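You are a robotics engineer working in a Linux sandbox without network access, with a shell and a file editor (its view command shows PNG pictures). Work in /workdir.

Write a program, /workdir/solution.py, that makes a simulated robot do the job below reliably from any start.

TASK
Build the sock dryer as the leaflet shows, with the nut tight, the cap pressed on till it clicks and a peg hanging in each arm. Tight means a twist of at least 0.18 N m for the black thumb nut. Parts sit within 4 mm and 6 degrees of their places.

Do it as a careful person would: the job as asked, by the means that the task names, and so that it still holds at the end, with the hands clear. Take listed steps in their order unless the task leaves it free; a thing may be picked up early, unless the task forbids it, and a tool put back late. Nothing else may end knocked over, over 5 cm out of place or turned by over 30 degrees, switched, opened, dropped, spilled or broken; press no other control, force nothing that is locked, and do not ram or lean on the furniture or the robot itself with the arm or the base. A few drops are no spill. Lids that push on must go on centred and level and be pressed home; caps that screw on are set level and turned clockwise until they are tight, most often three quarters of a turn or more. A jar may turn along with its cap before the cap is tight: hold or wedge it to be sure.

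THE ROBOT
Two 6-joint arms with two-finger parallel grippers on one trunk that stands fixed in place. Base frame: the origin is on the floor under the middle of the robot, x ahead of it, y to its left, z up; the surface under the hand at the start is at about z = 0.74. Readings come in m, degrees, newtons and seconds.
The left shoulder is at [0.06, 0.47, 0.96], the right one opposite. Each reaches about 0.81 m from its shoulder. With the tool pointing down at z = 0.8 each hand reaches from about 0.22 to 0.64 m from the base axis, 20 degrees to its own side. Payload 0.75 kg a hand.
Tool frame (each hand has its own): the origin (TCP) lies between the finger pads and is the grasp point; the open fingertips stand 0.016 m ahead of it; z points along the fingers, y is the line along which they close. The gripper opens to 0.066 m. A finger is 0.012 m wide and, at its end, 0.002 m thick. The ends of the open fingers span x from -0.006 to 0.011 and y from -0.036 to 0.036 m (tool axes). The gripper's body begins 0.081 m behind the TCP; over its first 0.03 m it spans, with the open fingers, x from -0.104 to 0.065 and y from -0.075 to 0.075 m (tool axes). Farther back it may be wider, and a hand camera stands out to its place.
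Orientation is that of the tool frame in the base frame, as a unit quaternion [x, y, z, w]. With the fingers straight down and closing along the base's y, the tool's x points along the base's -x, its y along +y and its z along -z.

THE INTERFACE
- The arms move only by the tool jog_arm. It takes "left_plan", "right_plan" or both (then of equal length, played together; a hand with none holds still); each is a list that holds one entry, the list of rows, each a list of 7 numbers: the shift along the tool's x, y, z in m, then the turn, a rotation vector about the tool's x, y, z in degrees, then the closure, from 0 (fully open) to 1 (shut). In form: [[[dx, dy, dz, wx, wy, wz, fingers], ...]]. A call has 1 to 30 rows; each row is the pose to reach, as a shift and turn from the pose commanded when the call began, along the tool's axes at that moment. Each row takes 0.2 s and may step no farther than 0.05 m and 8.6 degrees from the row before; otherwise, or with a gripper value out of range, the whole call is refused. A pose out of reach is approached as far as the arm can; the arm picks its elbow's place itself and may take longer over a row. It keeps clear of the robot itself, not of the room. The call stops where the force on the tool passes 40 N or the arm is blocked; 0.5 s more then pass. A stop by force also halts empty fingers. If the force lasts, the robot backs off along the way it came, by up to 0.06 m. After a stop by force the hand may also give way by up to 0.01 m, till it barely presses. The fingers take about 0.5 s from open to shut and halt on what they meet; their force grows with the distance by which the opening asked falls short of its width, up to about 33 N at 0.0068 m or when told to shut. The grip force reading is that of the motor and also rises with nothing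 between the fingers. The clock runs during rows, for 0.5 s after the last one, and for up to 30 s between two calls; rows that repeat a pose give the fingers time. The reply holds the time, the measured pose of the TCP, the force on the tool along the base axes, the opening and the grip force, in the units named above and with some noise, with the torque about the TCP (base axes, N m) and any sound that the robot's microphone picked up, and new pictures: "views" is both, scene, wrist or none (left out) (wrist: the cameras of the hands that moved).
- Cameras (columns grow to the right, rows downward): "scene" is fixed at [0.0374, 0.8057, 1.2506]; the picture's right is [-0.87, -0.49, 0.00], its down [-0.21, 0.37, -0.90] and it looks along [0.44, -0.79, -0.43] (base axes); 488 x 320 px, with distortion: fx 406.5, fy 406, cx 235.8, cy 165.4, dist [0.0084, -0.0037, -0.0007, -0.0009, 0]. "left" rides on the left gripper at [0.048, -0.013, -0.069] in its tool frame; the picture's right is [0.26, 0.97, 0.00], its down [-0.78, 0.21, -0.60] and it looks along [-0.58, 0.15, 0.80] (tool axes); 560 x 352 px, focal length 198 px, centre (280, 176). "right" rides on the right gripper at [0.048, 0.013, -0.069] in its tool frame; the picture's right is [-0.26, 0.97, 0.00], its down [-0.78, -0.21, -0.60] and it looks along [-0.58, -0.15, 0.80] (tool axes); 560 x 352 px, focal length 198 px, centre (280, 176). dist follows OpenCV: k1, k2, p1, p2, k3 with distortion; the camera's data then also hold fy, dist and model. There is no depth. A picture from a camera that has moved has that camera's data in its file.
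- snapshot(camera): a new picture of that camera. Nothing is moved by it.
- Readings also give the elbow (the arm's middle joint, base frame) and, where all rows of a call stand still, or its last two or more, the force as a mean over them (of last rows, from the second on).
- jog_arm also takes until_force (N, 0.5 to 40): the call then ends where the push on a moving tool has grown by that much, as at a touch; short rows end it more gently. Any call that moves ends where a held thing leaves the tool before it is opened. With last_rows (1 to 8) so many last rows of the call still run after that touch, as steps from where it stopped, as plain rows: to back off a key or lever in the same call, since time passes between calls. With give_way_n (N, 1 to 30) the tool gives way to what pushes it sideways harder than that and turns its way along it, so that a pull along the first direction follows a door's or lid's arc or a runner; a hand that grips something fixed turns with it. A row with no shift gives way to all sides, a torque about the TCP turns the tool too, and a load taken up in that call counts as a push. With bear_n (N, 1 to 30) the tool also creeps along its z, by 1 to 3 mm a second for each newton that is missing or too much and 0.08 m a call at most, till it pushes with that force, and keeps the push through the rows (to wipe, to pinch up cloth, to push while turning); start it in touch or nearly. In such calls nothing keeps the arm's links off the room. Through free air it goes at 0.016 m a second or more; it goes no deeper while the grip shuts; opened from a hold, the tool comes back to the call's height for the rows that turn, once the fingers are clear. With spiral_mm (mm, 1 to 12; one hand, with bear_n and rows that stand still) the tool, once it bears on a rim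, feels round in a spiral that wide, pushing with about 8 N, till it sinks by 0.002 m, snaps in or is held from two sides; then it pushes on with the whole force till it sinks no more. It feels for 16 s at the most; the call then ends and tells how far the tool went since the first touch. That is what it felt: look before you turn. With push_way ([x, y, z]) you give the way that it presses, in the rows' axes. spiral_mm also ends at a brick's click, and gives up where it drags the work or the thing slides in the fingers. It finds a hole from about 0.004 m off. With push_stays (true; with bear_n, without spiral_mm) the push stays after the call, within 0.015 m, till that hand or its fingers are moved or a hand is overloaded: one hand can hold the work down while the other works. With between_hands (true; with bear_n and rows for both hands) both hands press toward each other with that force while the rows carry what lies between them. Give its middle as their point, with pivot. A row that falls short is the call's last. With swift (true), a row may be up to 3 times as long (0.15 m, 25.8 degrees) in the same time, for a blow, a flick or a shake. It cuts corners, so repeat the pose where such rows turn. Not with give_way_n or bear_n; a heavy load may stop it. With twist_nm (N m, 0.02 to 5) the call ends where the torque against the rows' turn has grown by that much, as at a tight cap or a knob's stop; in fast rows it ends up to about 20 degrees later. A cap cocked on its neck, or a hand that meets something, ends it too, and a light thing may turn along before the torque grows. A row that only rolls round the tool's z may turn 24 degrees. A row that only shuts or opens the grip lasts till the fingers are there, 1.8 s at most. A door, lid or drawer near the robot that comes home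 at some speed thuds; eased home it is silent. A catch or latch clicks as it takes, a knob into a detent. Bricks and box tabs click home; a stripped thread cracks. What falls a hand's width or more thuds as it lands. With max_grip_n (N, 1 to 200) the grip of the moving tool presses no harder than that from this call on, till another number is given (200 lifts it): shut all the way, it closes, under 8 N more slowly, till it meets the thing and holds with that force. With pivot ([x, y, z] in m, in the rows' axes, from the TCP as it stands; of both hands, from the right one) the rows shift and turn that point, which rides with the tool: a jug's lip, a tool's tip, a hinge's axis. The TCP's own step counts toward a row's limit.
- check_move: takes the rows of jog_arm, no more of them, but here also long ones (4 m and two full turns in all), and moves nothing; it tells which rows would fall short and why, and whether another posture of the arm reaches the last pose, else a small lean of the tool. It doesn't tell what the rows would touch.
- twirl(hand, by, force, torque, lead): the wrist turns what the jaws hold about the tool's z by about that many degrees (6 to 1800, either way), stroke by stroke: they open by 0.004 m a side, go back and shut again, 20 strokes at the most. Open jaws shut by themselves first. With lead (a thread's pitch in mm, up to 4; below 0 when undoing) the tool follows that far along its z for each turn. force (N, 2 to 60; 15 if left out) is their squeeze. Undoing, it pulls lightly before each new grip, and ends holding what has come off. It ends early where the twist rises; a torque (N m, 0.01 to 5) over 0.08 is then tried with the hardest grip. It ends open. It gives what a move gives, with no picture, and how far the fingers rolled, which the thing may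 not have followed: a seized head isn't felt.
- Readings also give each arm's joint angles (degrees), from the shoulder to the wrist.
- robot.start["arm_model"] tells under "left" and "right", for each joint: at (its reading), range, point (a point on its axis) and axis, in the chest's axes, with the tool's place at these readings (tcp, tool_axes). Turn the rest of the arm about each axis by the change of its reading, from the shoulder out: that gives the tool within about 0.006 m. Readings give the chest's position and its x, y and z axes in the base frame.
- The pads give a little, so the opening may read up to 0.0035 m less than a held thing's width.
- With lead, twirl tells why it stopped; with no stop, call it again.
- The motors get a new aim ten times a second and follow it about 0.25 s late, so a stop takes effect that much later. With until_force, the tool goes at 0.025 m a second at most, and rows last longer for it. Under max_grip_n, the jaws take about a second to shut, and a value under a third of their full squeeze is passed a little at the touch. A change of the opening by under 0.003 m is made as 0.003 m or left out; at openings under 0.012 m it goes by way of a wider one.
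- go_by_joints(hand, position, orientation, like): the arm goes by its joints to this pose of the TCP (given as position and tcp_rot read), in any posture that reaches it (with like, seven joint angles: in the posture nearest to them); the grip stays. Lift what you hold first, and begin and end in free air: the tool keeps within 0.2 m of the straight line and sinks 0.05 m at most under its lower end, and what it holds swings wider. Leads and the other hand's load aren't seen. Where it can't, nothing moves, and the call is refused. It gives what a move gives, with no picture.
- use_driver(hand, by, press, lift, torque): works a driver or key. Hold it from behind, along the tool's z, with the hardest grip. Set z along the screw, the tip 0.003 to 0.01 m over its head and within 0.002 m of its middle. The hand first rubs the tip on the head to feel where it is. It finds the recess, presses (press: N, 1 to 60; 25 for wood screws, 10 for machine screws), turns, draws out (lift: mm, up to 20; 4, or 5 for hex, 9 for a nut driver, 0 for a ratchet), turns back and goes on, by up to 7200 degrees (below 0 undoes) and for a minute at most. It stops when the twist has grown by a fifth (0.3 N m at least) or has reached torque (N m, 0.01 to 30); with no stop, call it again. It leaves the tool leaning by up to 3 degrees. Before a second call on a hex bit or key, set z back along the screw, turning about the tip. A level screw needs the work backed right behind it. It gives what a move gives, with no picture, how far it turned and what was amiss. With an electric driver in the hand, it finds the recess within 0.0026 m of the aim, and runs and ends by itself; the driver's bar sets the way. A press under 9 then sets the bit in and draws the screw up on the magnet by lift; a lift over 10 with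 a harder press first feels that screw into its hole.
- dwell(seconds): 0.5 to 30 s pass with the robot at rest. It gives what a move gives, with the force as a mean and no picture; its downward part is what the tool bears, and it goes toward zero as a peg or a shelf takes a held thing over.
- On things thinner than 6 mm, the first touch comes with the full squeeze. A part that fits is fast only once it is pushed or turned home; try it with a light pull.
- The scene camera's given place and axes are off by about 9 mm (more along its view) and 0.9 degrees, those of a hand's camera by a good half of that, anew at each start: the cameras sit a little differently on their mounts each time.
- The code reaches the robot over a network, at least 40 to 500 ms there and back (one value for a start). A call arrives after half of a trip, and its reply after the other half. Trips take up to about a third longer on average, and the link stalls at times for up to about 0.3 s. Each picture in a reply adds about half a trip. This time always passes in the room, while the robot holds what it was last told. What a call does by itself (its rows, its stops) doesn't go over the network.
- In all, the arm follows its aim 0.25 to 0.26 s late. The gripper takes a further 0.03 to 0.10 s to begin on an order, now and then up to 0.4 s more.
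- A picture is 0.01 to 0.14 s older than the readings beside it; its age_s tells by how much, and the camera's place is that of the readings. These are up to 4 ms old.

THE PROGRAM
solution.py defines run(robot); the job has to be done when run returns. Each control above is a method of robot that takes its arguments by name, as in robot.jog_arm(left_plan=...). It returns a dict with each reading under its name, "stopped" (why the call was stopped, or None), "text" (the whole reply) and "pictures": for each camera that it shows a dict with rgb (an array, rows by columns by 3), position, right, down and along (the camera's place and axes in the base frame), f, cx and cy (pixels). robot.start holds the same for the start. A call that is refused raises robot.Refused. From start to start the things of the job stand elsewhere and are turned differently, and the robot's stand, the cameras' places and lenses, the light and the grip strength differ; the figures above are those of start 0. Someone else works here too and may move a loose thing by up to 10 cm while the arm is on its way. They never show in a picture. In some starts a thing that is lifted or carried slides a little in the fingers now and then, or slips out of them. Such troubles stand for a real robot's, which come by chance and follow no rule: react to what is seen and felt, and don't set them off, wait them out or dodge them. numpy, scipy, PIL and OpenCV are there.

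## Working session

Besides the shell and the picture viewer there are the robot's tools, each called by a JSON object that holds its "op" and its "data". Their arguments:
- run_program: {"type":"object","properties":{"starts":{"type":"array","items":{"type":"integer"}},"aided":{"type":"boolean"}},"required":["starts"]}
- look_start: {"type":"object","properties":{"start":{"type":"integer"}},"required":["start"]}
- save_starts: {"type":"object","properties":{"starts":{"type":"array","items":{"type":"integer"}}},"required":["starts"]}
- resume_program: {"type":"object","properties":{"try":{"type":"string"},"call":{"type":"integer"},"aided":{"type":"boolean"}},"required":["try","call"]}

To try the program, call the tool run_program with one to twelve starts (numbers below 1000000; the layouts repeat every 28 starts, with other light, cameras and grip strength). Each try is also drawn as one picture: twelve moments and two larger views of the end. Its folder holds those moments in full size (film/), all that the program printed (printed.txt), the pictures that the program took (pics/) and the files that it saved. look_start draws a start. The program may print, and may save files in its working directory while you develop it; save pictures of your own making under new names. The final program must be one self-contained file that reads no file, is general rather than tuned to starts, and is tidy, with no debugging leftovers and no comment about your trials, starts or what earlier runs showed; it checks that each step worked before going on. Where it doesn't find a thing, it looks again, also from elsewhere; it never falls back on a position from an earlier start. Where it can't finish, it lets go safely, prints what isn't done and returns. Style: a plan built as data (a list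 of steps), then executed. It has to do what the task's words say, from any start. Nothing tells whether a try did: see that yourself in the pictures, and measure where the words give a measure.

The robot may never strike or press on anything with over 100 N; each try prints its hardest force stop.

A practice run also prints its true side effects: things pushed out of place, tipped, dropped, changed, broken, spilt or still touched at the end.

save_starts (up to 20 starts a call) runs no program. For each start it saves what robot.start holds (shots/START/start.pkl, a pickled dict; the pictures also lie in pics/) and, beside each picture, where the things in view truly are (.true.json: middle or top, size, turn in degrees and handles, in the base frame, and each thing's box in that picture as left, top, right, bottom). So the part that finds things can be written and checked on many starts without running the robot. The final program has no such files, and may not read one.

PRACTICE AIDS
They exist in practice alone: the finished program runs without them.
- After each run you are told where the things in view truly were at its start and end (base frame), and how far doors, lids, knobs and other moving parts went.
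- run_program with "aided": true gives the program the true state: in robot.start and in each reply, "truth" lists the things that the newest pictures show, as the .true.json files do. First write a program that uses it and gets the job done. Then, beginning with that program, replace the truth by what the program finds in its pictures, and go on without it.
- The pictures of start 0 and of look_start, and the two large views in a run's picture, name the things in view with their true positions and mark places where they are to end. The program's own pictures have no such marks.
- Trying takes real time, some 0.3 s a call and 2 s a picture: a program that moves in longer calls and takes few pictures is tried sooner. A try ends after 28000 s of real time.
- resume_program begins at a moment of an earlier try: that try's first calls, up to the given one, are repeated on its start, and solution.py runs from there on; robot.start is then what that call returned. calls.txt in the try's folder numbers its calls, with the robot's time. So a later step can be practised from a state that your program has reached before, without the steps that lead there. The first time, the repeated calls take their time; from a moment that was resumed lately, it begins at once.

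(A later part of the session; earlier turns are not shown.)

```bash
cd /workdir; sed -n 1,330p src/i_build.py
```

```text
# ---------------------------------------------------------------- handling parts

HOVER = 0.015
SLIPPING = [1, 0.3, 0.6, 0.3, 1, 0.3]
TIGHT, NUT_SEAT, NUT_GRIP = 0.24, 0.9495, 0.0035


def nose(kind):
    """The point of a part that enters first."""
    return np.array([TENON * (kind == 'arm'), 0, SHAPES[kind].corners[:, 2].min()])


def offset(part, goal):
    """Where a part's nose is from that of a goal pose, and by how much the part leans."""
    return (part.T - goal.T)[:3] @ [*nose(part.kind), 1], np.arccos(min(abs(part.T[:3, 2] @ goal.T[:3, 2]), 1))


def tool_over(arm, goal, height):
    """The tool pose that holds the part at a height over its goal."""
    return at(z=height) @ goal.T @ inv(arm.held.local)


class Builder(Workplace):
    """Picks parts up, passes them on and puts them in their seats."""

    def lose(self, part, reason):
        self.loose = [thing for thing in self.loose if thing is not part]
        self.placed = {name: thing for name, thing in self.placed.items() if thing is not part}
        self.vanished = part.ride(None)
        raise Setback(f'the {part.kind} {reason}')

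    def close_in(self, arm, part, aim, grasp, width, gap):
        """Moves in on a part and grips it. Tells whether it is held."""
        arm.way_out = arm.T
        arm.fingers(gap)
        arm.settle(backed(aim, 0.025), 0.002, 2)
        arm.settle(aim, 0.0012, 4)
        return arm.take(part, aim, grasp, width)

    def pick(self, part, arm, q, aim, grasp, width, gap):
        self.park(arm.other)
        self.travel_near(arm, q, backed(arm.tool(q)))
        self.open_up(arm)
        expected = part.T
        self.sight(self.snap(arm), part, resting_play(part))
        if part.rating < 0.52:
            self.lose(part, 'is not where it was')
        if not near(expected, part.T, 0.012, 12):
            return
        if not self.close_in(arm, part, part.T @ aim, grasp, width, gap):
            self.lose(part, 'is not between the fingers')
        self.loose.remove(part)
        arm.way_out = at(z=PICK_LIFT) @ arm.T
        arm.glide(arm.way_out)

    def inspect(self, holder, earlier=()):
        """Measures how the part sits in the hand, with both cameras and any earlier pictures. Tells whether it was seen well."""
        part, play = holder.held, gripped_play(holder)
        self.sight([*self.snap(holder, holder.other), *earlier], part, play, strays(play * SLIPPING, TWINS.get(part.kind, ())))
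        return part.rating > 0.58

    def side_view(self, holder, spot, across=(), obstacles=()):
        """A picture by the other hand along the line between the holder's pads, which shows best how the part has slid; or none."""
        x, y, z = holder.T[:3, :3].T
        with suppress(Blocked):
            if self.view(holder.other, spot, 0.12, 25 + 35 * abs(y[2]), [x, z, *across], obstacles):
                return self.snap(holder.other)
        return []

    def watch(self, holder, spot, sweep, vary=False):
        """Inspects the held part from two sides; the other hand stays where it sees a spot, clear of a sweep."""
        whim = [unit(RANDOM.normal(size=3))] * vary
        earlier = self.side_view(holder, spot, whim, sweep)
        self.view(holder.other, spot, 0.11, 25, [unit(picture.place - spot) for picture in earlier] + whim, sweep)
        return self.inspect(holder, earlier)

    def hand_over(self, giver, grasp, width):
        taker, part = giver.other, giver.held
        offer, take = meeting(self.space(), giver, grasp, width) or (None, None)
        self.park(taker)
        self.travel(giver, offer)
        expected, earlier = part.local, self.side_view(giver, part.place)
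        self.travel_near(taker, take, taker.tool(take) @ at(z=-0.05))
        self.open_up(taker)
        if not self.inspect(giver, earlier):
            self.set_down(giver)
        if not near(expected, part.local, 0.006, 10):
            return
        if not self.close_in(taker, part, part.T @ grasp, grasp, width, opening(width)):
            raise Setback(f'the {taker.side} hand missed the {part.kind}')
        giver.held, taker.way_out, giver.way_out = None, None, giver.T @ at(z=-0.05)
        giver.fingers(opening(giver.grip))
        giver.glide(giver.way_out)
        self.open_up(giver)
        self.inspect(taker)

    def set_down(self, arm):
        """Lays the held part on the board, to be found and picked up afresh."""
        self.park(arm.other)
        q = spare_place(self.space(arm), arm)
        self.travel(arm, None if q is None else arm.line(q, [at(z=0.05) @ arm.tool(q)])[-1])
        arm.way_out = arm.T
        arm.follow(arm.line(arm.q, [arm.tool(q)]))
        self.lose(arm.release(opening(arm.grip)), 'needs a new grip')

    def fetch(self, step, seat):
        """Gets a part into a hand that can put it in its seat. Gives that arm, its posture there and the part's pose."""
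        for _ in range(8):
            chooser = Chooser(self.space(), self.arms, step.kind, seat.T, step.depth + HOVER)
            arm = next((arm for arm in self.arms if arm.held), None)
            if not arm:
                parts = [part for part in self.loose if part.kind == step.kind]
                pick = chooser.from_table(self.space(), parts) or chooser.from_table(self.space(), parts, daring=True) \
                    or chooser.from_table(self.space(brushed=set(self.things()) - set(parts)), parts, daring=True)
                if not pick:
                    self.loose = [part for part in self.loose if part.kind != step.kind]
                    raise Setback(f'no {step.kind} can be taken')
                self.pick(*pick)
            elif not (move := chooser.from_hand(arm)):
                self.set_down(arm)
            elif move[0]:
                self.hand_over(arm, *move[1])
            else:
                return arm, *move[1]
        raise Setback(f'the {step.kind} does not come to hand')

    def line_up(self, arm, goal, depth, watch):
        """Holds the part just over the mouth of its seat, with the other hand watching."""
        expected, misses, afresh = arm.held.local, 0, True
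        for _ in range(6):
            afresh = not (watch(misses > 0) if afresh else self.inspect(arm))
            misses += afresh
            if misses == 3:
                arm.glide(arm.way_out)
                self.set_down(arm)
            if not afresh:
                if not near(expected, arm.held.local, 0.006, 8):
                    raise Setback(f'the {arm.held.kind} has shifted in the hand')
                shift, lean = offset(arm.held, goal)
                arm.settle(tool_over(arm, goal, depth + 0.004), 0.0006, 4)
                if norm((shift - [0, 0, depth + 0.004]) * [1, 1, 0.5]) < 0.002 and lean < 3 * DEG:
                    break

    def rub(self, arm, goal, aside, deeper):
        """Sweeps the part's nose over the mouth under a light push, the way that the arm is soft, on lines to either side."""
        middle = tool_over(arm, goal, offset(arm.held, goal)[0][2] - deeper)
        outward = unit((goal.place - arm.shoulder[:3, 3]) * [1, 1, 0])
        point = (middle @ arm.held.local @ [*nose(arm.held.kind), 1])[:3]
        arm.glide(*[at(*out * aside * outward + across * 0.006 * np.cross(outward, [0, 0, 1])) @ about(point, turn(2, 40 * aside * out * across)) @ middle
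                    for out, across in ((1, 0), (1, 1), (1, -1), (-1, -1), (-1, 1), (-1, 0))], step=0.003)

    def lower(self, arm, goal, depth, stop):
        """Lowers the part to a height over its goal; where it catches, feels round for the way in. Tells whether it got there."""
        part, stalls, height = arm.held, 0, offset(arm.held, goal)[0][2]
        while height > stop + (0.003 if stalls else 0.001) and stalls < 5:
            if stalls > 1:
                entered = part.kind != 'peg' and height < depth - 0.005
                self.rub(arm, goal, 0.0008 * stalls - 0.0012, 0.005 + 0.004 * (stalls - 1) * entered)
            else:
                guided = goal.place[2] + height + nose(part.kind)[2] < HEXAGON_TOP - 0.008 and depth - height > 0.008
                arm.glide(tool_over(arm, goal, max(height - (0.015 if guided else 0.007 if stalls else 0.005), stop - 0.003)), step=0.004)
            shift, _ = offset(part, goal)
            sank, height = shift[2] < height - 0.001, shift[2]
            if stalls > 1 and sank:
                part.local = inv(arm.T) @ at(*-shift[:2]) @ part.T
            stalls = 0 if sank else stalls + 1
        arm.follow([arm.q])
        return stalls < 5

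    def relax(self, arm):
        arm.push([arm.T], PAD, [np.zeros(3)])

    def press(self, arm):
        """Pushes the held part down, harder and harder, till it clicks."""
        tool, point = arm.T, carry(arm.held.local, nose(arm.held.kind)[None])[0]
        for force in (7, 10, 13, 16, 19, 22):
            if arm.heard_click() or not arm.push([tool] * 3, point, [(0, 0, -force)] * 3):
                break
        self.relax(arm)
        if not arm.heard_click():
            raise Setback(f'the {arm.held.kind} does not click')

    def accept(self, step, part, goal):
        """Counts a part as placed if it was seen in its seat, and heard to click where it has to."""
        shift, lean = (part.T - goal.T) @ SLACK[part.kind][0][:, 3], offset(part, goal)[1]
        if self.arms[0].heard_click() if step.snap else part.rating > 0.5 and norm(shift) < 0.0035 and lean < 10 * DEG:
            part.ride(goal.base)
            part.home = goal.local
            if step.kind != 'peg':
                part.local = part.home = step.seat
            self.placed[step.name] = part
        return step.name in self.placed

    def look_at_seat(self, step, seat):
        """Looks for a part that has left the hand in its seat, or caught above it."""
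        pictures = []
        for arm in self.arms:
            self.park(arm.other)
            if self.view(arm, seat.place + [0, 0, step.depth / 2], 0.14 + step.depth / 3, 40):
                pictures += self.snap(arm)
        heights, yaws = grid(np.arange(0, step.depth + 0.004, 0.005), [0, 45, 90, 135] if step.kind == 'peg' else [0])
        part = Thing(step.kind, seat.local, seat.base)
        self.sight(pictures, part, 2 * seated_play(part), at(z=heights) @ turn(2, yaws * DEG))
        if not self.accept(step, part, seat) and part.rating > 0.7:
            self.loose.append(part.ride(self.board))

    def install(self, step):
        """Puts a part in its seat."""
        seat = Body(step.seat, self.placed.get(step.base, self.stand))
        if self.vanished and norm((self.vanished.place - seat.place)[:2]) < 0.04:
            self.look_at_seat(step, seat)
        if self.missing(step.kind) and not any(arm.held for arm in self.arms):
            self.look_for(step.kind)
        self.vanished = None
        if step.name in self.placed:
            return
        arm, q, goal = self.fetch(step, seat)
        stop = goal[2, 3] - seat.place[2]
        goal = Body(at(z=-stop) @ goal).ride(seat.base)
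        self.park(arm.other)
        self.travel_near(arm, q, tool_over(arm, goal, step.depth + HOVER))
        arm.way_out, arm.sounds, arm.other.sounds = arm.T, '', ''
        sweep = [arm.points(p, OPEN) for p in arm.line(q, [backed(arm.tool(q)), arm.tool(q), at(z=step.depth) @ arm.tool(q)], 0.04)]
        mouth = (at(z=step.depth + 0.004) @ goal.T @ [*nose(step.kind), 1])[:3]
        for _ in range(3):
            self.line_up(arm, goal, step.depth, partial(self.watch, arm, mouth, sweep))
            down = self.lower(arm, goal, step.depth, stop + step.snap)
            if step.snap and arm.heard_click():
                break
            if down and (self.inspect(arm) or self.watch(arm, arm.held.place, sweep)) and offset(arm.held, goal)[0][2] < stop + step.snap + 0.004:
                break
            arm.glide(at(z=step.depth + 0.005 - offset(arm.held, goal)[0][2]) @ arm.T)
        else:
            raise Setback(f'the {step.kind} does not go in')
        if step.snap:
            self.press(arm)
        arm.way_out = backed(arm.T)
        part = arm.release(opening(arm.grip, RELEASE_ROOM))
        arm.glide(arm.way_out)
        self.open_up(arm)
        part.base, part.local = goal.base, goal.local
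        self.sight(self.snap(arm, arm.other), part, 2 * seated_play(part))
        if not self.accept(step, part, goal):
            self.lose(part, 'is not seen in its seat')

    def brace(self, arm, q):
        """Holds the stand down with the shut fingers."""
        if q is None:
            raise Setback(f'the {arm.side} hand cannot hold the stand')
        self.travel_near(arm, q, backed(arm.tool(q)))
        self.open_up(arm)
        on_stand = inv(self.stand.T) @ arm.tool(q)
        self.sight(self.snap(arm))
        arm.way_out = arm.T
        arm.fingers(0.001)
        arm.settle(self.stand.T @ on_stand, 0.0015)
        for sink in (0.004, 0.008):
            arm.glide(at(z=-sink) @ self.stand.T @ on_stand)
        arm.push([arm.T] * 3, PAD + [0, 0, 0.005], [(0, 0, -16)] * 3)

    def wind(self, arm, nut, path, twists):
        """Turns the gripped nut along a swing, in smaller steps once it resists, and notes the twists. Tells whether it is tight."""
        done, rise = 0, 0
        while done < len(path) - 1:
            last = min(done + (1 if rise > 0.08 else 5), len(path) - 1)
            arm.go(path[last:done:-3][::-1])
            twists.append(arm.twist(nut.place))
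            done, idle = last, np.clip(np.median(twists), 0.03, 0.12)
            rise = twists[-1] - idle
            if rise > TIGHT or len(twists) > 12 and min(twists[-12:]) - idle > TIGHT - 0.04:
                arm.call('dwell', seconds=0.5)
                if arm.twist(nut.place) > TIGHT - 0.01:
                    return True
        return False

    def tighten(self, step):
        """Turns the nut down in swings of the hand, while the other hand holds the stand."""
        nut, choices = self.placed[step.base], []
        space = self.space().without(nut)
        for arm in self.arms:
            cost, swing = swings(space, arm, (*nut.place[:2], NUT_SEAT + NUT_GRIP))
            if swing:
                other_cost, q = bracing(space.plus(*[arm.points(q, OPEN) for q in swing[0][::2]]), arm.other, self.stand.T)
                choices.append((cost + other_cost, arm, swing, q))
        if not choices:
            raise Setback('no hand can swing round the nut')
        cost, arm, (path, headings, tilt, roll), q = min(choices, key=lambda choice: choice[0])
        self.park(arm)
        self.brace(arm.other, q)
        self.travel_near(arm, path[0], backed(arm.tool(path[0])))
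        arm.way_out, twists = arm.T, []
        for stroke in range(int(10 * 360 / np.ptp(headings))):
            if stroke % 2 == 0:
                self.open_up(arm)
                self.sight(self.snap(arm), nut, spread(nut, at(*nut.place), (0.3, 0.3, 1.5), (0.5, 0.5, 1)))
                arm.fingers(0.044)
            path = arm.trace(tool_at(at(*nut.place) @ at(z=NUT_GRIP), np.arange(headings[0], headings[-1] - 1, -2.5), tilt, roll), path[0])
            if path is None:
                raise Setback('the hand cannot swing round the nut')
            arm.go(path[:np.argmin(norm(path - arm.q)) + 1:3][::-1])
            arm.fingers(0.02)
            tight = self.wind(arm, nut, path, twists)
            self.relax(arm)
            arm.fingers(0.044)
            if tight:
                break
        arm.way_out = backed(arm.T)
        self.recover()
        if not tight:
            raise Setback('the nut does not get tight')
        nut.local = nut.home = at(z=NUT_SEAT)

    def recover(self):
        """Gets both hands out of any tight place, the empty ones first."""
        for arm in sorted(self.arms, key=lambda arm: bool(arm.held)):
            self.vanished, arm.lost = arm.lost or self.vanished, None
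            way_out, arm.way_out = arm.way_out, None
            if not arm.held and arm.closure == 1:
                arm.fingers(arm.width + 0.012)
            if arm.held:
                arm.held.base = arm
            if way_out is not None:
                arm.glide(way_out)
                self.open_up(arm)
```

```bash
cd /workdir; cat src/d_arm.py src/j_plan.py
```

```text
# ---------------------------------------------------------------- arms

SAG = np.array([0, 1.16, 1.03, 3, 1, 0]) * DEG
FRICTION = np.array([0.12, 0.275, 0.34, 0.15, 0.15, 0.15]) * DEG
FRICTION_PER_LOAD = np.array([0, 0.5, 0, 0, 1, 0]) * DEG
STIFFNESS = np.array([73, 260, 245, 41, 120, 10])
# How far an arm may be from its drawing: base pose, joint zeros, bending under load, camera mount.
ERROR_SIZES = np.r_[0.04, 0.04, 0.004, np.array([0.3, 0.3, 5, 0.6, 0.5, 0.5, 3.5, 2, 3, 0.1, 0.3, 0.5, 0.5, 0.8, 0.1]) * DEG,
                    0.0035, 0.0035, 0.007, np.full(3, 0.35 * DEG)]
GRIP_FORCE = 30


class Setback(Exception):
    """A step didn't go as planned."""


class Blocked(Setback):
    """No move was made."""


def nudges(count):
    return np.r_[np.zeros((1, count)), np.eye(count) * 1e-5]


class Arm(Body):
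    """One arm: its readings, its true kinematics as far as learnt, and moves that allow for sag and friction."""

    def __init__(self, robot, side):
        self.robot, self.side, self.way = robot, side, 1 if side == 'left' else -1
        self.signs = np.array([-self.way, 1, 1, -self.way, 1, -self.way])
        self.shoulder = at(*SHOULDER * [1, self.way, 1])
        self.mount = at(0.0477, -0.0126 * self.way, -0.0685) @ turn(2, 165.17 * DEG * self.way) @ turn(1, 36.62 * DEG) @ turn(2, -90 * DEG)
        self.errors, self.drift, self.sightings, self.trail = np.zeros(len(ERROR_SIZES)), EYE, [], []
        self.other = self.held = self.lost = self.command = self.way_out = None
        self.closure, self.slack, self.bias, self.sounds = 0.0, np.zeros(6), np.zeros(6), ''
        self.whim, self.anchored = np.zeros((2, 6)), False
        self.read(robot.start)

    @property
    def local(self):
        return self.tool(self.q)

    def slopes(self, q, point=np.zeros(3)):
        """Where a point of the tool is by the drawing, and how each joint moves it."""
        places = (links(q[..., None, :] + nudges(6), self.shoulder)[2] @ [*point, 1])[..., :3]
        return places[..., 0, :], (places[..., 1:, :] - places[..., :1, :]) / 1e-5

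    def read(self, reply):
        """Takes the joint angles from a reply, sharpened by its reading of the tool's place."""
        q = np.delete(reply[self.side + '_joint angles'], 2) * DEG * self.signs
        place, J = self.slopes(q)
        self.q = q + J @ np.linalg.solve(J.T @ J + np.eye(3) * 0.03, reply[self.side + '_position'] - place)
        self.width, self.force, self.torque = (reply[f'{self.side}_{name}'] for name in ('width', 'contact_force', 'torque'))

    def call(self, control, **arguments):
        try:
            reply = getattr(self.robot, control)(**arguments)
        except self.robot.Refused as refusal:
            self.command = None
            raise Blocked(f'the {self.side} arm cannot go on ({refusal})')
        for arm in (self, self.other):
            arm.read(reply)
            arm.sounds += str(reply.get('heard', ''))
            if reply['stopped'] or any('out of reach' in key for key in reply):
                arm.command = None
        for arm in (self, self.other):
            if arm.held and (arm.width < max(0.3 * arm.grip - 0.002, 0.002) or arm is self and 'left the tool' in str(reply['stopped'])):
                arm.lost, arm.held = arm.held.ride(None), None
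                raise Setback(f'the {arm.lost.kind} slipped out of the {arm.side} hand')
        return reply

    def heard_click(self):
        """Whether something has clicked home and not popped off since."""
        return max(self.sounds.rfind('click'), self.sounds.rfind('snap')) > self.sounds.rfind('pop')

    def twist(self, point):
        """The torque on the tool about the upright through a point."""
        return (self.torque + np.cross(self.place - point, self.force))[2]

    def loads(self, q):
        """Gravity's torque on each joint, as a lever of the hand's weight."""
        upper, fore, tool = links(q, self.shoulder)
        elbow, wrist, hand = fore[..., :3, 3], carry(fore, np.array([[FOREARM, 0, 0]]))[..., 0, :], tool[..., :3, 3]
        hand = (hand + wrist) / 2 - wrist
        roll = fore @ turn(0, q[..., 3])
        levers = [(upper[..., :3, 1], hand + 1.6 * (wrist - elbow) + 2.6 * (elbow - upper[..., :3, 3])),
                  (upper[..., :3, 1], hand + 1.6 * (wrist - elbow)), (fore[..., :3, 0], hand), (roll[..., :3, 1], hand)]
        torques = [axis[..., 1] * lever[..., 0] - axis[..., 0] * lever[..., 1] for axis, lever in levers]
        return np.stack([0 * torques[0], *torques, 0 * torques[0]], -1)

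    def frames(self, q, errors=None):
        """Where upper arm, forearm and tool truly are at these readings."""
        e = self.errors if errors is None else errors
        return links(q + e[..., 6:12] + e[..., 12:18] * self.loads(q), self.drift @ self.shoulder @ pose(e[..., :6]))

    def tool(self, q):
        return self.frames(q)[2]

    def camera(self, q, errors=None):
        e = self.errors if errors is None else errors
        return self.frames(q, e)[2] @ self.mount @ pose(e[..., 18:])

    def learn(self):
        """Fits the arm's errors to the camera poses that the pictures have shown."""
        q, seen, weights = map(np.array, zip(*self.sightings))
        self.drift = EYE
        for _ in range(4):
            miss = six(inv(self.camera(q, self.errors + nudges(len(self.errors))[:, None])) @ seen)
            J = np.moveaxis(miss[0] - miss[1:], 0, -1) / 1e-5
            surprise = np.einsum('ni,nij,nj->n', miss[0], weights, miss[0])
            JW = np.swapaxes(J, 1, 2) @ weights / (1 + surprise / max(12, 2 * np.median(surprise)))[:, None, None]
            self.errors = self.errors + np.linalg.solve((JW @ J).sum(0) + np.diag(ERROR_SIZES ** -2),
                                                        (JW @ miss[0][..., None]).sum(0)[:, 0] - self.errors / ERROR_SIZES ** 2)

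    def postures(self, tool):
        """The readings at which the tool truly has this pose, for both postures of the wrist."""
        q = joints_for(tool, self.drift @ self.shoulder @ pose(self.errors[:6])) - self.errors[6:12]
        return q - self.errors[12:18] * self.loads(q - self.errors[12:18] * self.loads(q))

    def points(self, q, width=None):
        """The whole arm, with what it holds, as an obstacle."""
        upper, fore, tool = self.frames(q)
        rod = np.concatenate([ring(0.038, z, 10) for z in np.linspace(0, 0.3, 16)])
        hand = [thing.points()[::3] for thing in hand_at(tool, width or self.width)]
        load = [Thing(self.held.kind, tool @ self.held.local).points()] if self.held else []
        return np.concatenate([*hand, *load, carry(upper, rod), carry(fore @ turn(1, 90 * DEG), rod)])

    def between(self, path, step):
        """The path, cut into pieces over which no part of the hand goes farther than the step."""
        out = [path[0]]
        for a, b in zip(path, path[1:]):
            tools = links(np.linspace(a, b, 9), self.shoulder)[2]
            shift, angle = apart(tools[:-1], tools[1:])
            size = max(8 * shift.max() / step, 8 * angle.max() / (step * 2.9), abs(b - a).max() / (step * 4.5))
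            out += list(np.linspace(a, b, int(size) + 2)[1:])
        return np.array(out)

    def trace(self, tools, q):
        """The postures that lead on from q along a row of tool poses, or None where the arm can't follow them smoothly."""
        path = [q]
        for both in np.swapaxes(self.postures(np.array(tools)), 0, 1):
            path.append(min(path[-1] + wrap(both - path[-1]), key=lambda q: abs(q - path[-1]).sum()))
        path = np.array(path)
        return path[1:] if ((path[1:] > LOW) & (path[1:] < HIGH)).all() and abs(np.diff(path, axis=0)).max() < 25 * DEG else None

    def line(self, q, tools, step=0.008):
        """The postures that lead on from q through some tool poses in straight lines."""
        line = [self.tool(q)]
        for T in tools:
            shift, angle = apart(line[-1], T)
            line += list(blend(line[-1], T, int(max(shift, 0.3 * angle) / step) + 1))
        path = self.trace(line[1:], q)
        if path is None:
            raise Setback(f'the {self.side} arm cannot reach that far')
        return path

    def anchor(self):
        """After a stop the commanded pose is unknown: commands the pose where the arm stands, or else guesses that it is that."""
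        if self.command is None:
            aim = self.q - SAG * self.loads(self.q) + self.bias
            T = links(aim, self.shoulder)[2]
            self.anchored = False
            with suppress(Blocked):
                self.call('go_by_joints', hand=self.side, position=T[:3, 3].tolist(), like=np.insert(aim * self.signs / DEG, 2, 0).tolist(),
                          orientation=Rotation.from_matrix(T[:3, :3]).as_quat().tolist())
                self.anchored = True
            self.command, self.slack = aim, np.zeros(6)

    def play(self, aims, step=0.045, **options):
        """Commands a row of postures. Tells whether all of them ran."""
        self.anchor()
        aims = self.between([self.command, *aims], step)[1:]
        for i in range(0, len(aims), 30):
            part, start = aims[i:i + 30], links(self.command, self.shoulder)[2]
            rows = np.c_[six(inv(start) @ links(part, self.shoulder)[2]) / [1, 1, 1, DEG, DEG, DEG], np.full(len(part), self.closure)]
            self.command = part[-1]
            self.call('jog_arm', **{self.side + '_plan': [rows.tolist()]}, **options)
            if self.command is None:
                return False
        return True

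    def follow(self, path, step=0.035, **options):
        """Makes the soft joints follow straight pieces between postures. Tells whether they were not stopped."""
        self.anchor()
        path, aims = self.between([self.q, *path], step), []
        for before, q, load in zip(path, path[1:], self.loads(path[1:])):
            self.slack = np.clip(self.slack + (q - before) / (0.08 * DEG), -1, 1)
            aims.append(q - SAG * load + (FRICTION + FRICTION_PER_LOAD * abs(load)) * self.slack + self.bias)
        return self.play([*aims, aims[-1]], **options)

    def go(self, path):
        if not self.follow(path):
            raise Setback(f'the {self.side} arm was stopped')

    def glide(self, *tools, step=0.008):
        self.go(self.line(self.q, tools, step))

    def settle(self, tool, tolerance, tries=3):
        """Goes to a pose in free air and corrects till the readings show it there."""
        for _ in range(tries):
            path = self.line(self.q, [tool])
            self.go(path)
            miss = path[-1] - self.q
            self.bias = np.clip(self.bias + 0.8 * miss - 0.3 * np.clip(miss, -0.4 * DEG, 0.4 * DEG), -2 * DEG, 2 * DEG)
            if norm((self.place - tool[:3, 3]) * [1, 1, 0.5]) < tolerance:
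                break

    def push(self, tools, point, forces, step=0.006):
        """Aims at these poses, and so much beyond them that a point of the tool pushes with these forces."""
        path = np.array([self.line(self.q, [tool], 0.02)[-1] for tool in tools])
        give = (self.slopes(path, point)[1] @ np.array(forces, float)[..., None])[..., 0] / STIFFNESS
        return self.play(path - SAG * self.loads(path) + self.bias + give, step)

    def fingers(self, width, force=200):
        """Opens to a width, or at 0 grips with a force."""
        self.anchor()
        self.closure = 1 - min(float(width) / OPEN, 1)
        self.play([self.command], max_grip_n=force)

    def take(self, part, aim, grasp, width):
        """Grips a part, having aimed the tool at a pose. Tells whether it is between the fingers."""
        miss = pose(six(about(-PAD, inv(self.T) @ aim)) * [1, 0, 1, 0, 1, 0])
        self.fingers(0, GRIP_FORCE)
        self.call('dwell', seconds=0.5)
        if max(width - 0.007, 0.003) < self.width < width + 0.005:
            self.held, self.grip = part, width
            part.base, part.local, part.home = self, about(PAD, miss) @ inv(grasp), None
        return self.held is part

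    def release(self, width):
        part, self.held = self.held.ride(None), None
        self.fingers(width)
        return part


# ---------------------------------------------------------------- the job

# A seat is a pose on the part that an earlier step (base) has placed, or on the stand. The part slides into it by a depth,
# and the last bit (snap) only under a firm push.
Step = namedtuple('Step', 'name action kind base seat depth snap', defaults=(None, None, None, 0, 0))
ARM_ANGLES = (30, 330, 90, 270, 150, 210)


def on_mast(name, kind, height, yaw=0, snap=0):
    return Step(name, Builder.install, kind, None, at(z=height) @ turn(2, yaw * DEG), MAST_TOP - height - nose(kind)[2], snap)


PLAN = [
    Step('find the parts', lambda builder, step: builder.survey()),
    on_mast('dish', 'dish', 0.790),
    on_mast('lower sleeve', 'sleeve', 0.832),
    on_mast('upper sleeve', 'sleeve', 0.874),
    on_mast('hub', 'hub', 0.9067, yaw=30),
    *[Step(f'arm {k + 1}', Builder.install, 'arm', 'hub', turn(2, (angle - 30) * DEG) @ at(SOCKET - TENON, 0, 0.0086), 0.0176)
      for k, angle in enumerate(ARM_ANGLES)],
    on_mast('disc', 'disc', 0.9362),
    on_mast('nut', 'nut', 0.957),
    Step('tighten the nut', Builder.tighten, 'nut', 'nut'),
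    on_mast('cap', 'cap', 0.9725, snap=0.0015),
    *[Step(f'peg {k + 1}', Builder.install, 'peg', f'arm {k + 1}', at(RING, 0, -0.002), 0.048) for k in range(6)],
]


def attempt(builder, step, tries=12):
    """Carries out a step, beginning again after each setback. Tells whether it was done."""
    for setbacks in range(tries):
        for arm in builder.arms:
            arm.whim = RANDOM.normal(size=(2, 6)) * [[np.pi], [0.12 * min(setbacks, 4)]]
        try:
            builder.recover()
            step.action(builder, step)
            return True
        except Setback as setback:
            print(f'{step.name}: {setback}')
    return False


def clear_hands(builder, step):
    for arm in builder.arms:
        if arm.held:
            builder.set_down(arm)
    for arm in builder.arms:
        builder.park(arm)


def run(robot):
    builder = Builder(robot)
    for index, step in enumerate(PLAN):
        if not attempt(builder, step):
            print('Not done:', ', '.join(step.name for step in PLAN[index:]))
            break
    else:
        print('The sock dryer is built.')
    if not attempt(builder, Step('clear the hands', clear_hands)):
        print('Not done: clear the hands')
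```

```bash
cd /workdir; cat src/b_shapes.py src/f_search.py
```

```text
# ---------------------------------------------------------------- shapes

ROOM = 0.03
# Styles of edges: a rounded one shows only in outline, and an absent one marks a face as plain.
SHARP, ROUNDED, ABSENT = 0, 1, -1


def ring(radius, z, corners=36, x=0.0, y=0.0, start=0.0):
    a = start + np.arange(corners) * 2 * np.pi / corners
    return np.c_[x + radius * np.cos(a), y + radius * np.sin(a), np.full(corners, z)]


def oblong(x0, x1, y0, y1, z):
    return np.array([[x0, y0, z], [x1, y0, z], [x1, y1, z], [x0, y1, z]], float)


def unit(v):
    return v / norm(v)[..., None]


def along(a, b, step):
    """Evenly spread points between a and b."""
    count = int(norm(b - a) / step + 0.37) + 1
    return a + (b - a) * ((np.arange(count) + 0.5) / count)[:, None]


def depth_in(solids, points):
    """How far each point lies inside each convex solid (below 0: outside)."""
    planes = solids.reshape(-1, 4).astype(np.float32)
    heights = planes[:, :3] @ points.T.astype(np.float32) + planes[:, 3:]
    return -heights.reshape(solids.shape[:2] + (-1,)).max(1).T


class Shape:
    """Edge samples (point, direction, two face normals, style, piece), skin samples (point, normal) and convex solids."""

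    def __init__(self, step, colour=None):
        self.step, self.colour = step, colour
        self.edges, self.skin, self.solids, self.balls, self.corners = [], [], [], [], []

    def line(self, a, b, normal, other, style=SHARP):
        self.edges += [[*p, *unit(b - a), *normal, *other, style, len(self.solids)] for p in along(a, b, self.step)]

    def hole(self, outline, up=1, style=SHARP):
        for a, b in zip(outline, np.roll(outline, -1, 0)):
            self.line(a, b, (0, 0, up), (0, 0, up), style)
        return self

    def loft(self, low, high, rims=(True, True), sides=True, solid=True):
        """A convex body between two level outlines."""
        count, middle = len(low), (low + high) / 2
        out = unit(np.cross(np.roll(middle, -1, 0) - middle, high - low))
        for i in range(count):
            j = (i + 1) % count
            for outline, up, drawn in zip((low, high), (-1, 1), rims):
                if drawn:
                    self.line(outline[i], outline[j], (0, 0, up), out[i])
            if sides:
                self.line(low[i], high[i], out[i - 1], out[i], ROUNDED if count >= 12 else SHARP)
            if count < 16 or i % 2:
                for share in along(np.zeros(1), np.ones(1), 0.005 / norm(high[i] - low[i])):
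                    self.skin += [[*p, *out[i]] for p in along(*(low + share * (high - low))[[i, j]], 0.005)]
        if solid:
            few = slice(None, None, max(1, count // 12))
            normals = np.r_[out[few], [[0, 0, -1], [0, 0, 1]]]
            planes = np.c_[normals, -(normals * np.r_[low[few], low[:1], high[:1]]).sum(1)]
            planes[:-2, 3] += 0.03 * norm(low[0] - low.mean(0)) * (count >= 12)
            self.solids.append(planes[np.arange(14) % len(planes)])
            self.corners += [*low[few], *high[few]]
            self.balls.append([*middle.mean(0), norm(np.r_[low, high] - middle.mean(0)).max()])
            for outline, up in ((low, -1), (high, 1)):
                x, y = grid(*[along(outline[:, k].min()[None], outline[:, k].max()[None], 0.005)[:, 0] for k in (0, 1)])
                face = np.c_[x, y, np.full(len(x), outline[0, 2])]
                self.skin += [[*p, 0, 0, up] for p in face[depth_in(self.solids[-1][None], face)[:, 0] > -1e-4]]
        return self

    def box(self, x0, x1, y0, y1, z0, z1, **options):
        return self.loft(oblong(x0, x1, y0, y1, z0), oblong(x0, x1, y0, y1, z1), **options)

    def post(self, radius, z0, z1, corners=36, x=0.0, **options):
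        return self.loft(ring(radius, z0, corners, x), ring(radius, z1, corners, x), **options)

    def done(self, bores=()):
        """Drops the samples that lie inside the body or over a bore (x, radius)."""
        for name in ('edges', 'skin', 'solids', 'balls', 'corners'):
            setattr(self, name, np.array(getattr(self, name), float))
        points, split = self.edges[:, :3], 4e-4 * (self.edges[:, 6:9] - self.edges[:, 9:12])
        buried = np.maximum(depth_in(self.solids, points + split), depth_in(self.solids, points - split)).max(1)
        self.edges = self.edges[(buried < 1e-4) | (self.edges[:, 12] == ROUNDED)]
        keep = depth_in(self.solids, self.skin[:, :3] + 5e-4 * self.skin[:, 3:]).max(1) < 0
        for x, radius in bores:
            keep &= np.hypot(self.skin[:, 0] - x, self.skin[:, 1]) > radius
        self.skin = self.skin[keep]
        return self

    @cached_property
    def field(self):
        low, high = self.corners.min(0) - ROOM, self.corners.max(0) + ROOM
        cell = norm(high - low) / 150
        axes = [np.arange(a, b, cell) for a, b in zip(low, high)]
        depth = [depth_in(self.solids, np.transpose(grid([x], *axes[1:]))).max(1) for x in axes[0]]
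        return low.astype(np.float32), np.float32(1 / cell), -np.reshape(depth, [len(a) for a in axes])

    def distance(self, points):
        """How near the nearest of these points comes to the shape, up to ROOM (below 0: inside)."""
        low, scale, values = self.field
        cells = (points - low) * scale + 0.5
        cells = cells[((cells >= 0) & (cells < values.shape)).all(1)].astype(np.int32)
        return values[tuple(cells.T)].min(initial=ROOM)


class Body:
    """Something with a pose T. It may ride on a base, and it may have a home pose from which it strays little."""
    base = home = None

    def __init__(self, local, base=None):
        self.local, self.base = local, base

    @property
    def T(self):
        return self.base.T @ self.local if self.base else self.local

    @property
    def place(self):
        return self.T[:3, 3]

    def ride(self, base):
        self.local, self.base = inv(base.T) @ self.T if base else self.T, base
        return self

    def chain(self):
        return [self] + (self.base.chain() if self.base else [])


class Thing(Body):
    """A body with a shape."""

    def __init__(self, kind, local, base=None):
        super().__init__(local, base)
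        self.kind, self.shape, self.rating = kind, SHAPES[kind], 0

    def skin(self):
        return np.c_[carry(self.T, self.shape.skin[:, :3]), self.shape.skin[:, 3:] @ self.T[:3, :3].T]

    def points(self, shrink=0):
        skin = self.shape.skin
        return carry(self.T, skin[:, :3] - shrink * skin[:, 3:] if shrink else np.r_[skin[:, :3], self.shape.corners])

    def solids(self):
        return self.shape.solids @ inv(self.T)

    def balls(self):
        return np.c_[carry(self.T, self.shape.balls[:, :3]), self.shape.balls[:, 3]]


# ---------------------------------------------------------------- finding parts

VOXEL = 0.002
ROUND = turn(2, np.arange(0, 360, 10) * DEG)
RANDOM = np.random.default_rng(0)
DEMANDS = (0.74, 0.74, 0.74, 0.64, 0.56)
LOOSE = np.r_[np.full(3, 0.003), np.full(3, 8 * DEG)]
# How parts may lie, as turns about their own x and y, and which poses look nearly alike.
LIES = dict(arm=[(0, 0), (0, 10), (180, 0), (90, -5), (-90, -5), (90, -11), (-90, -11)], sleeve=[(0, 0), (90, 0)], disc=[(0, 0)],
            dish=[(0, 0), (0, 0), (108, 0), (146, 0), (180, 0)], hub=[(0, 0), (0, 0), (90, 0), (180, 0)],
            nut=[(0, 0), (37, 0), (180, 0)], cap=[(0, 0), (90, 0), (180, 0)], peg=[(0, 0), (81, 0), (81, 0), (180, 0)])
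TWINS = dict(arm=at(z=0.0096) @ turn(0, np.array([90, 180, 270]) * DEG) @ at(z=-0.0096),
             hub=np.r_[turn(2, np.array([15, 30, 45]) * DEG), turn(0, np.pi) @ turn(2, np.array([0, 15, 30, 45]) * DEG)],
             nut=at(z=0.0062) @ turn(0, [np.pi]), cap=turn(0, [np.pi]), peg=turn(2, [np.pi / 2]))


def ground(points):
    """The height of table, board, rails or base under points given in the board's frame."""
    x, y = points[..., 0], points[..., 1]
    rails = (abs(abs(x - 0.0421) - 0.026) < 0.004) & (abs(y - 0.29) < 0.135)
    return np.select([rails, np.hypot(x, y) < 0.04, np.hypot(x, y) < BASE_RADIUS, over_board(x, y) > 0], [0.7696, 0.7736, BASE_TOP, BOARD], TABLE)


class Volume:
    """How much each place over a stretch of the table has a colour in all the pictures that show it."""

    def __init__(self, pictures, colour, layout, low, high):
        self.layout, self.low, self.count = layout, low, ((high - low) / VOXEL).astype(int)
        total, weight = np.zeros(self.count[::-1], np.float32), np.full(self.count[::-1], 0.25, np.float32)
        x, y = np.meshgrid(*[low[k] + VOXEL * np.arange(self.count[k]) for k in (0, 1)])
        for picture in pictures:
            camera = inv(layout) @ picture.T
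            K = np.array([[picture.f, 0, picture.centre[0]], [0, picture.f, picture.centre[1]], [0, 0, 1]]) @ inv(camera)[:3]
            near = 0.04 / ((x - camera[0, 3]) ** 2 + (y - camera[1, 3]) ** 2 + (BOARD - camera[2, 3]) ** 2)
            near = (near * (K[2, 0] * x + K[2, 1] * y + K[2, 2] * BOARD + K[2, 3] > 0.03)).astype(np.float32)
            layers = np.dstack([picture.colour(colour) * picture.view, picture.view])
            for k in range(self.count[2]):
                plane = np.c_[K[:, :2] * VOXEL, K @ [*low[:2], low[2] + k * VOXEL, 1]]
                seen = cv2.warpPerspective(layers, plane, self.count[:2], flags=cv2.WARP_INVERSE_MAP | cv2.INTER_LINEAR)
                total[k] += seen[..., 0] * near
                weight[k] += seen[..., 1] * near
        total /= weight
        total *= (x < LEAFLET[0]) | (y > LEAFLET[1])
        self.values = total.T

    def cells(self, points):
        return tuple(np.moveaxis(np.clip((points - self.low) / VOXEL + 0.5, 0, self.count - 1).astype(np.int32), -1, 0))

    def erase(self, thing, fading=0.8):
        for shift in np.array(grid(*[[-0.002, 0, 0.002]] * 3)).T:
            self.values[self.cells(carry(inv(self.layout), thing.points()) + shift)] *= fading

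    def guesses(self, kind, count):
        """Poses at which a part rests on the ground, lies within the colour and has none around it."""
        shape = SHAPES[kind]
        share = 1 + 3 * abs(shape.skin[:, 5]) * (kind == 'sleeve')
        skin = RANDOM.choice(shape.skin, min(80, len(share)), replace=False, p=share / share.sum())
        core, halo = skin[:, :3] - 0.001 * skin[:, 3:], skin[:, :3] + 0.006 * skin[:, 3:]
        halo = halo[depth_in(shape.solids, halo).max(1) < -0.004]
        feet = np.r_[RANDOM.permutation(shape.corners)[:40], skin[:30, :3]]

        def gap(T):
            points = carry(T, feet)
            return (points[..., 2] - ground(points)).min(-1)

        def merit(T):
            if len(T) > 1000:
                return np.concatenate([merit(some) for some in np.array_split(T, 12)])
            lit = 0.15 + np.maximum(T[..., 2, :3] @ skin[:, 3:].T, 0)
            return np.average(self.values[self.cells(carry(T, core))], -1, lit) - 0.7 * self.values[self.cells(carry(T, halo))].mean(-1)

        coarse = self.values[::2, ::2, 4:]
        salient = np.maximum(coarse - 0.8 * uniform_filter(coarse, (23, 23, 1)), 0) ** 3
        spots = np.unravel_index(np.searchsorted(np.cumsum(salient, dtype=float), RANDOM.random(12000) * salient.sum(dtype=float)), salient.shape)
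        lies = RANDOM.choice(LIES[kind], 12000) * DEG
        T = turn(2, RANDOM.uniform(0, 2 * np.pi, 12000)) @ turn(1, lies[:, 1]) @ turn(0, lies[:, 0])
        T[:, :3, 3] = self.low + VOXEL * np.transpose(spots) * [2, 2, 1] - (T[:, :3, :3] @ RANDOM.choice(core, 12000)[..., None])[..., 0]
        T[:, 2, 3] -= gap(T)
        marks = core[:6] if kind == 'arm' else np.zeros((1, 3))
        for keep, size in zip((300, 300, 200, 200, 100, 100, 60, 60, 60, 60), np.geomspace(1, 0.25, 10)):
            T = T[distinct(T, merit(T), marks, keep, 0.006)]
            steps = RANDOM.normal(size=(len(T), 16, 6)) * LOOSE * size * (np.arange(16) > 0)[:, None]
            steps[..., 3:5] *= RANDOM.random((len(T), 16, 1)) < 0.5
            T = T[:, None] @ pose(steps)
            T = T[np.arange(len(T)), (merit(T) - 15 * np.maximum(abs(gap(T)) - 0.002, 0)).argmax(1)]
        T = T[distinct(T, merit(T), marks, count, 0.012)]
        return self.layout @ T[merit(T) > max(0.08, 0.4 * merit(T).max())]


def distinct(poses, merits, marks, count, gap):
    """The best poses that differ by a gap at the marks."""
    order = np.argsort(-merits)[:3000]
    places, kept = carry(poses[order], marks), []
    while len(order) and len(kept) < count:
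        kept.append(order[0])
        others = norm(places - places[0]).mean(1) > gap
        order, places = order[others], places[others]
    return kept


def best_views(pictures, thing, count):
    """The pictures that show a thing largest."""
    points = carry(thing.T, thing.shape.corners[::3])
    size = [(picture.lookup(picture.view, uv) * (depth > 0)).mean() / norm(picture.place - thing.place)
            for picture in pictures for uv, depth in [picture.project(points)]]
    return [pictures[i] for i in np.argsort(size)[::-1][:count] if size[i] > 1]


def likeness(thing, pictures, blinds):
    """The share of a thing's upper faces that shows in its colour."""
    skin, found = thing.skin(), []
    for picture in pictures:
        facing = (skin[:, 5] > 0.5) & ((skin[:, 3:] * unit(picture.place - skin[:, :3])).sum(1) > 0.2)
        points = skin[facing, :3][picture.shows(skin[facing, :3], [thing, *blinds])]
        found += list(picture.lookup(picture.colour(thing.shape.colour), picture.project(points)[0]))
    return np.sum(found) / (len(found) + 3)


def refine(thing, pictures, blinds, rounds=((3, 2, 1.5), (1.5, 1, 1))):
    """Fits a thing's edges to the pictures and rates how well it is seen."""
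    for widths in rounds:
        found = fit(pictures, [thing], {thing: widths[0] * LOOSE}, widths, None, blinds=blinds, evenly=False)
    doubt = dict(hub=0.05, dish=0.05, nut=0.04, cap=0.04).get(thing.kind, 0) * (thing.T[2, 2] < -0.5)
    thing.rating = rate(found[thing]) * ramp(likeness(thing, pictures, blinds), -0.2, 0.7) - doubt
    return thing


def best_twin(thing, pictures, blinds):
    """The best fit among the poses that look like a thing's; a small part may lie any way."""
    while thing.rating > 0.3:
        twins = list(thing.T @ TWINS.get(thing.kind, [EYE]))
        if thing.kind in ('cap', 'nut', 'sleeve') and thing.rating < 0.78:
            twins += [at(*thing.place) @ spin @ turn(0, roll * DEG) for roll, _ in LIES[thing.kind] for spin in ROUND[::3 if roll % 180 else 36]]
        best = max((refine(Thing(thing.kind, twin), pictures, blinds) for twin in twins), key=lambda twin: twin.rating)
        if best.rating < thing.rating + 0.015:
            break
        thing = best
    return thing


def strays(play, twins=()):
    """Ways in which a thing may have moved: not at all, into a pose that looks alike, and by more and more times its play."""
    moves = pose(RANDOM.normal(size=(64, 6)) @ play.T * np.linspace(0.5, 6, 64)[:, None])
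    if len(twins):
        moves[3::4] = moves[:16] @ RANDOM.choice(twins, 16)
    return np.array([EYE, *twins, *moves])


def pin(part, pictures, things, play, moves):
    """Fits a part, with the things that ride on it, after each of some moves. The farther it ends, the more it must explain."""
    group, start, fits = [part] + [thing for thing in things if part in thing.chain()[1:]], part.local, []
    free = {part: play} | {picture: 1.5 * CAMERA_PLAY for picture in pictures if picture is part.base and len(pictures) > 2}
    for move in moves:
        part.home = start @ move
        for body in free:
            body.local = body.home
        for widths in ((4, 3, 2), (1.5, 1.5, 1)):
            counts = fit(pictures, group, free, widths, None, blinds=[thing for thing in things if thing not in group]).values()
        moved = six(inv(start) @ part.local)
        doubt = 0.05 * min(norm(np.linalg.solve(play, moved)), 6) + 0.2 * (part.base in pictures and norm(moved[3:]) > 1)
        fits.append((sum(counts) @ [1, -0.5] - doubt, rate(*counts), part.home, [body.local for body in free]))
        _, part.rating, part.home, poses = max(fits, key=lambda fit: fit[0])
        if len(fits) >= 4 and part.rating > 0.78:
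            break
    for body, local in zip(free, poses):
        body.local = local


def search(kind, pictures, volume, known, count):
    """Up to so many parts of a kind that the pictures show besides the known things."""
    found, rated, demands = [], [], list(DEMANDS)
    while len(found) < count and demands:
        demand = demands.pop(0)
        for T in [*volume.guesses(kind, 3 + 2 * (count - len(found))), *volume.layout @ RACK[:6 * (kind == 'peg' and not rated)]]:
            views = best_views(pictures, Thing(kind, T), 5)
            rated.append(best_twin(refine(Thing(kind, T), views, known + found), views, known + found))
            if rated[-1].rating < 0.5:
                volume.erase(rated[-1], 0.98)
        rated = [thing for thing in rated if thing.rating > min(DEMANDS) and (inv(volume.layout) @ thing.T)[0, 3] > TABLE_EDGE + 0.008]
        for thing in sorted(rated, key=lambda thing: -thing.rating):
            overlap = max((depth_in(other.solids(), thing.points()).max(1) > -0.002).mean() for other in known + found if other.kind != 'board')
            if thing.rating > demand and overlap < 0.25 and len(found) < count:
                found.append(thing)
                volume.erase(thing)
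                demands = list(DEMANDS)
    return found
```

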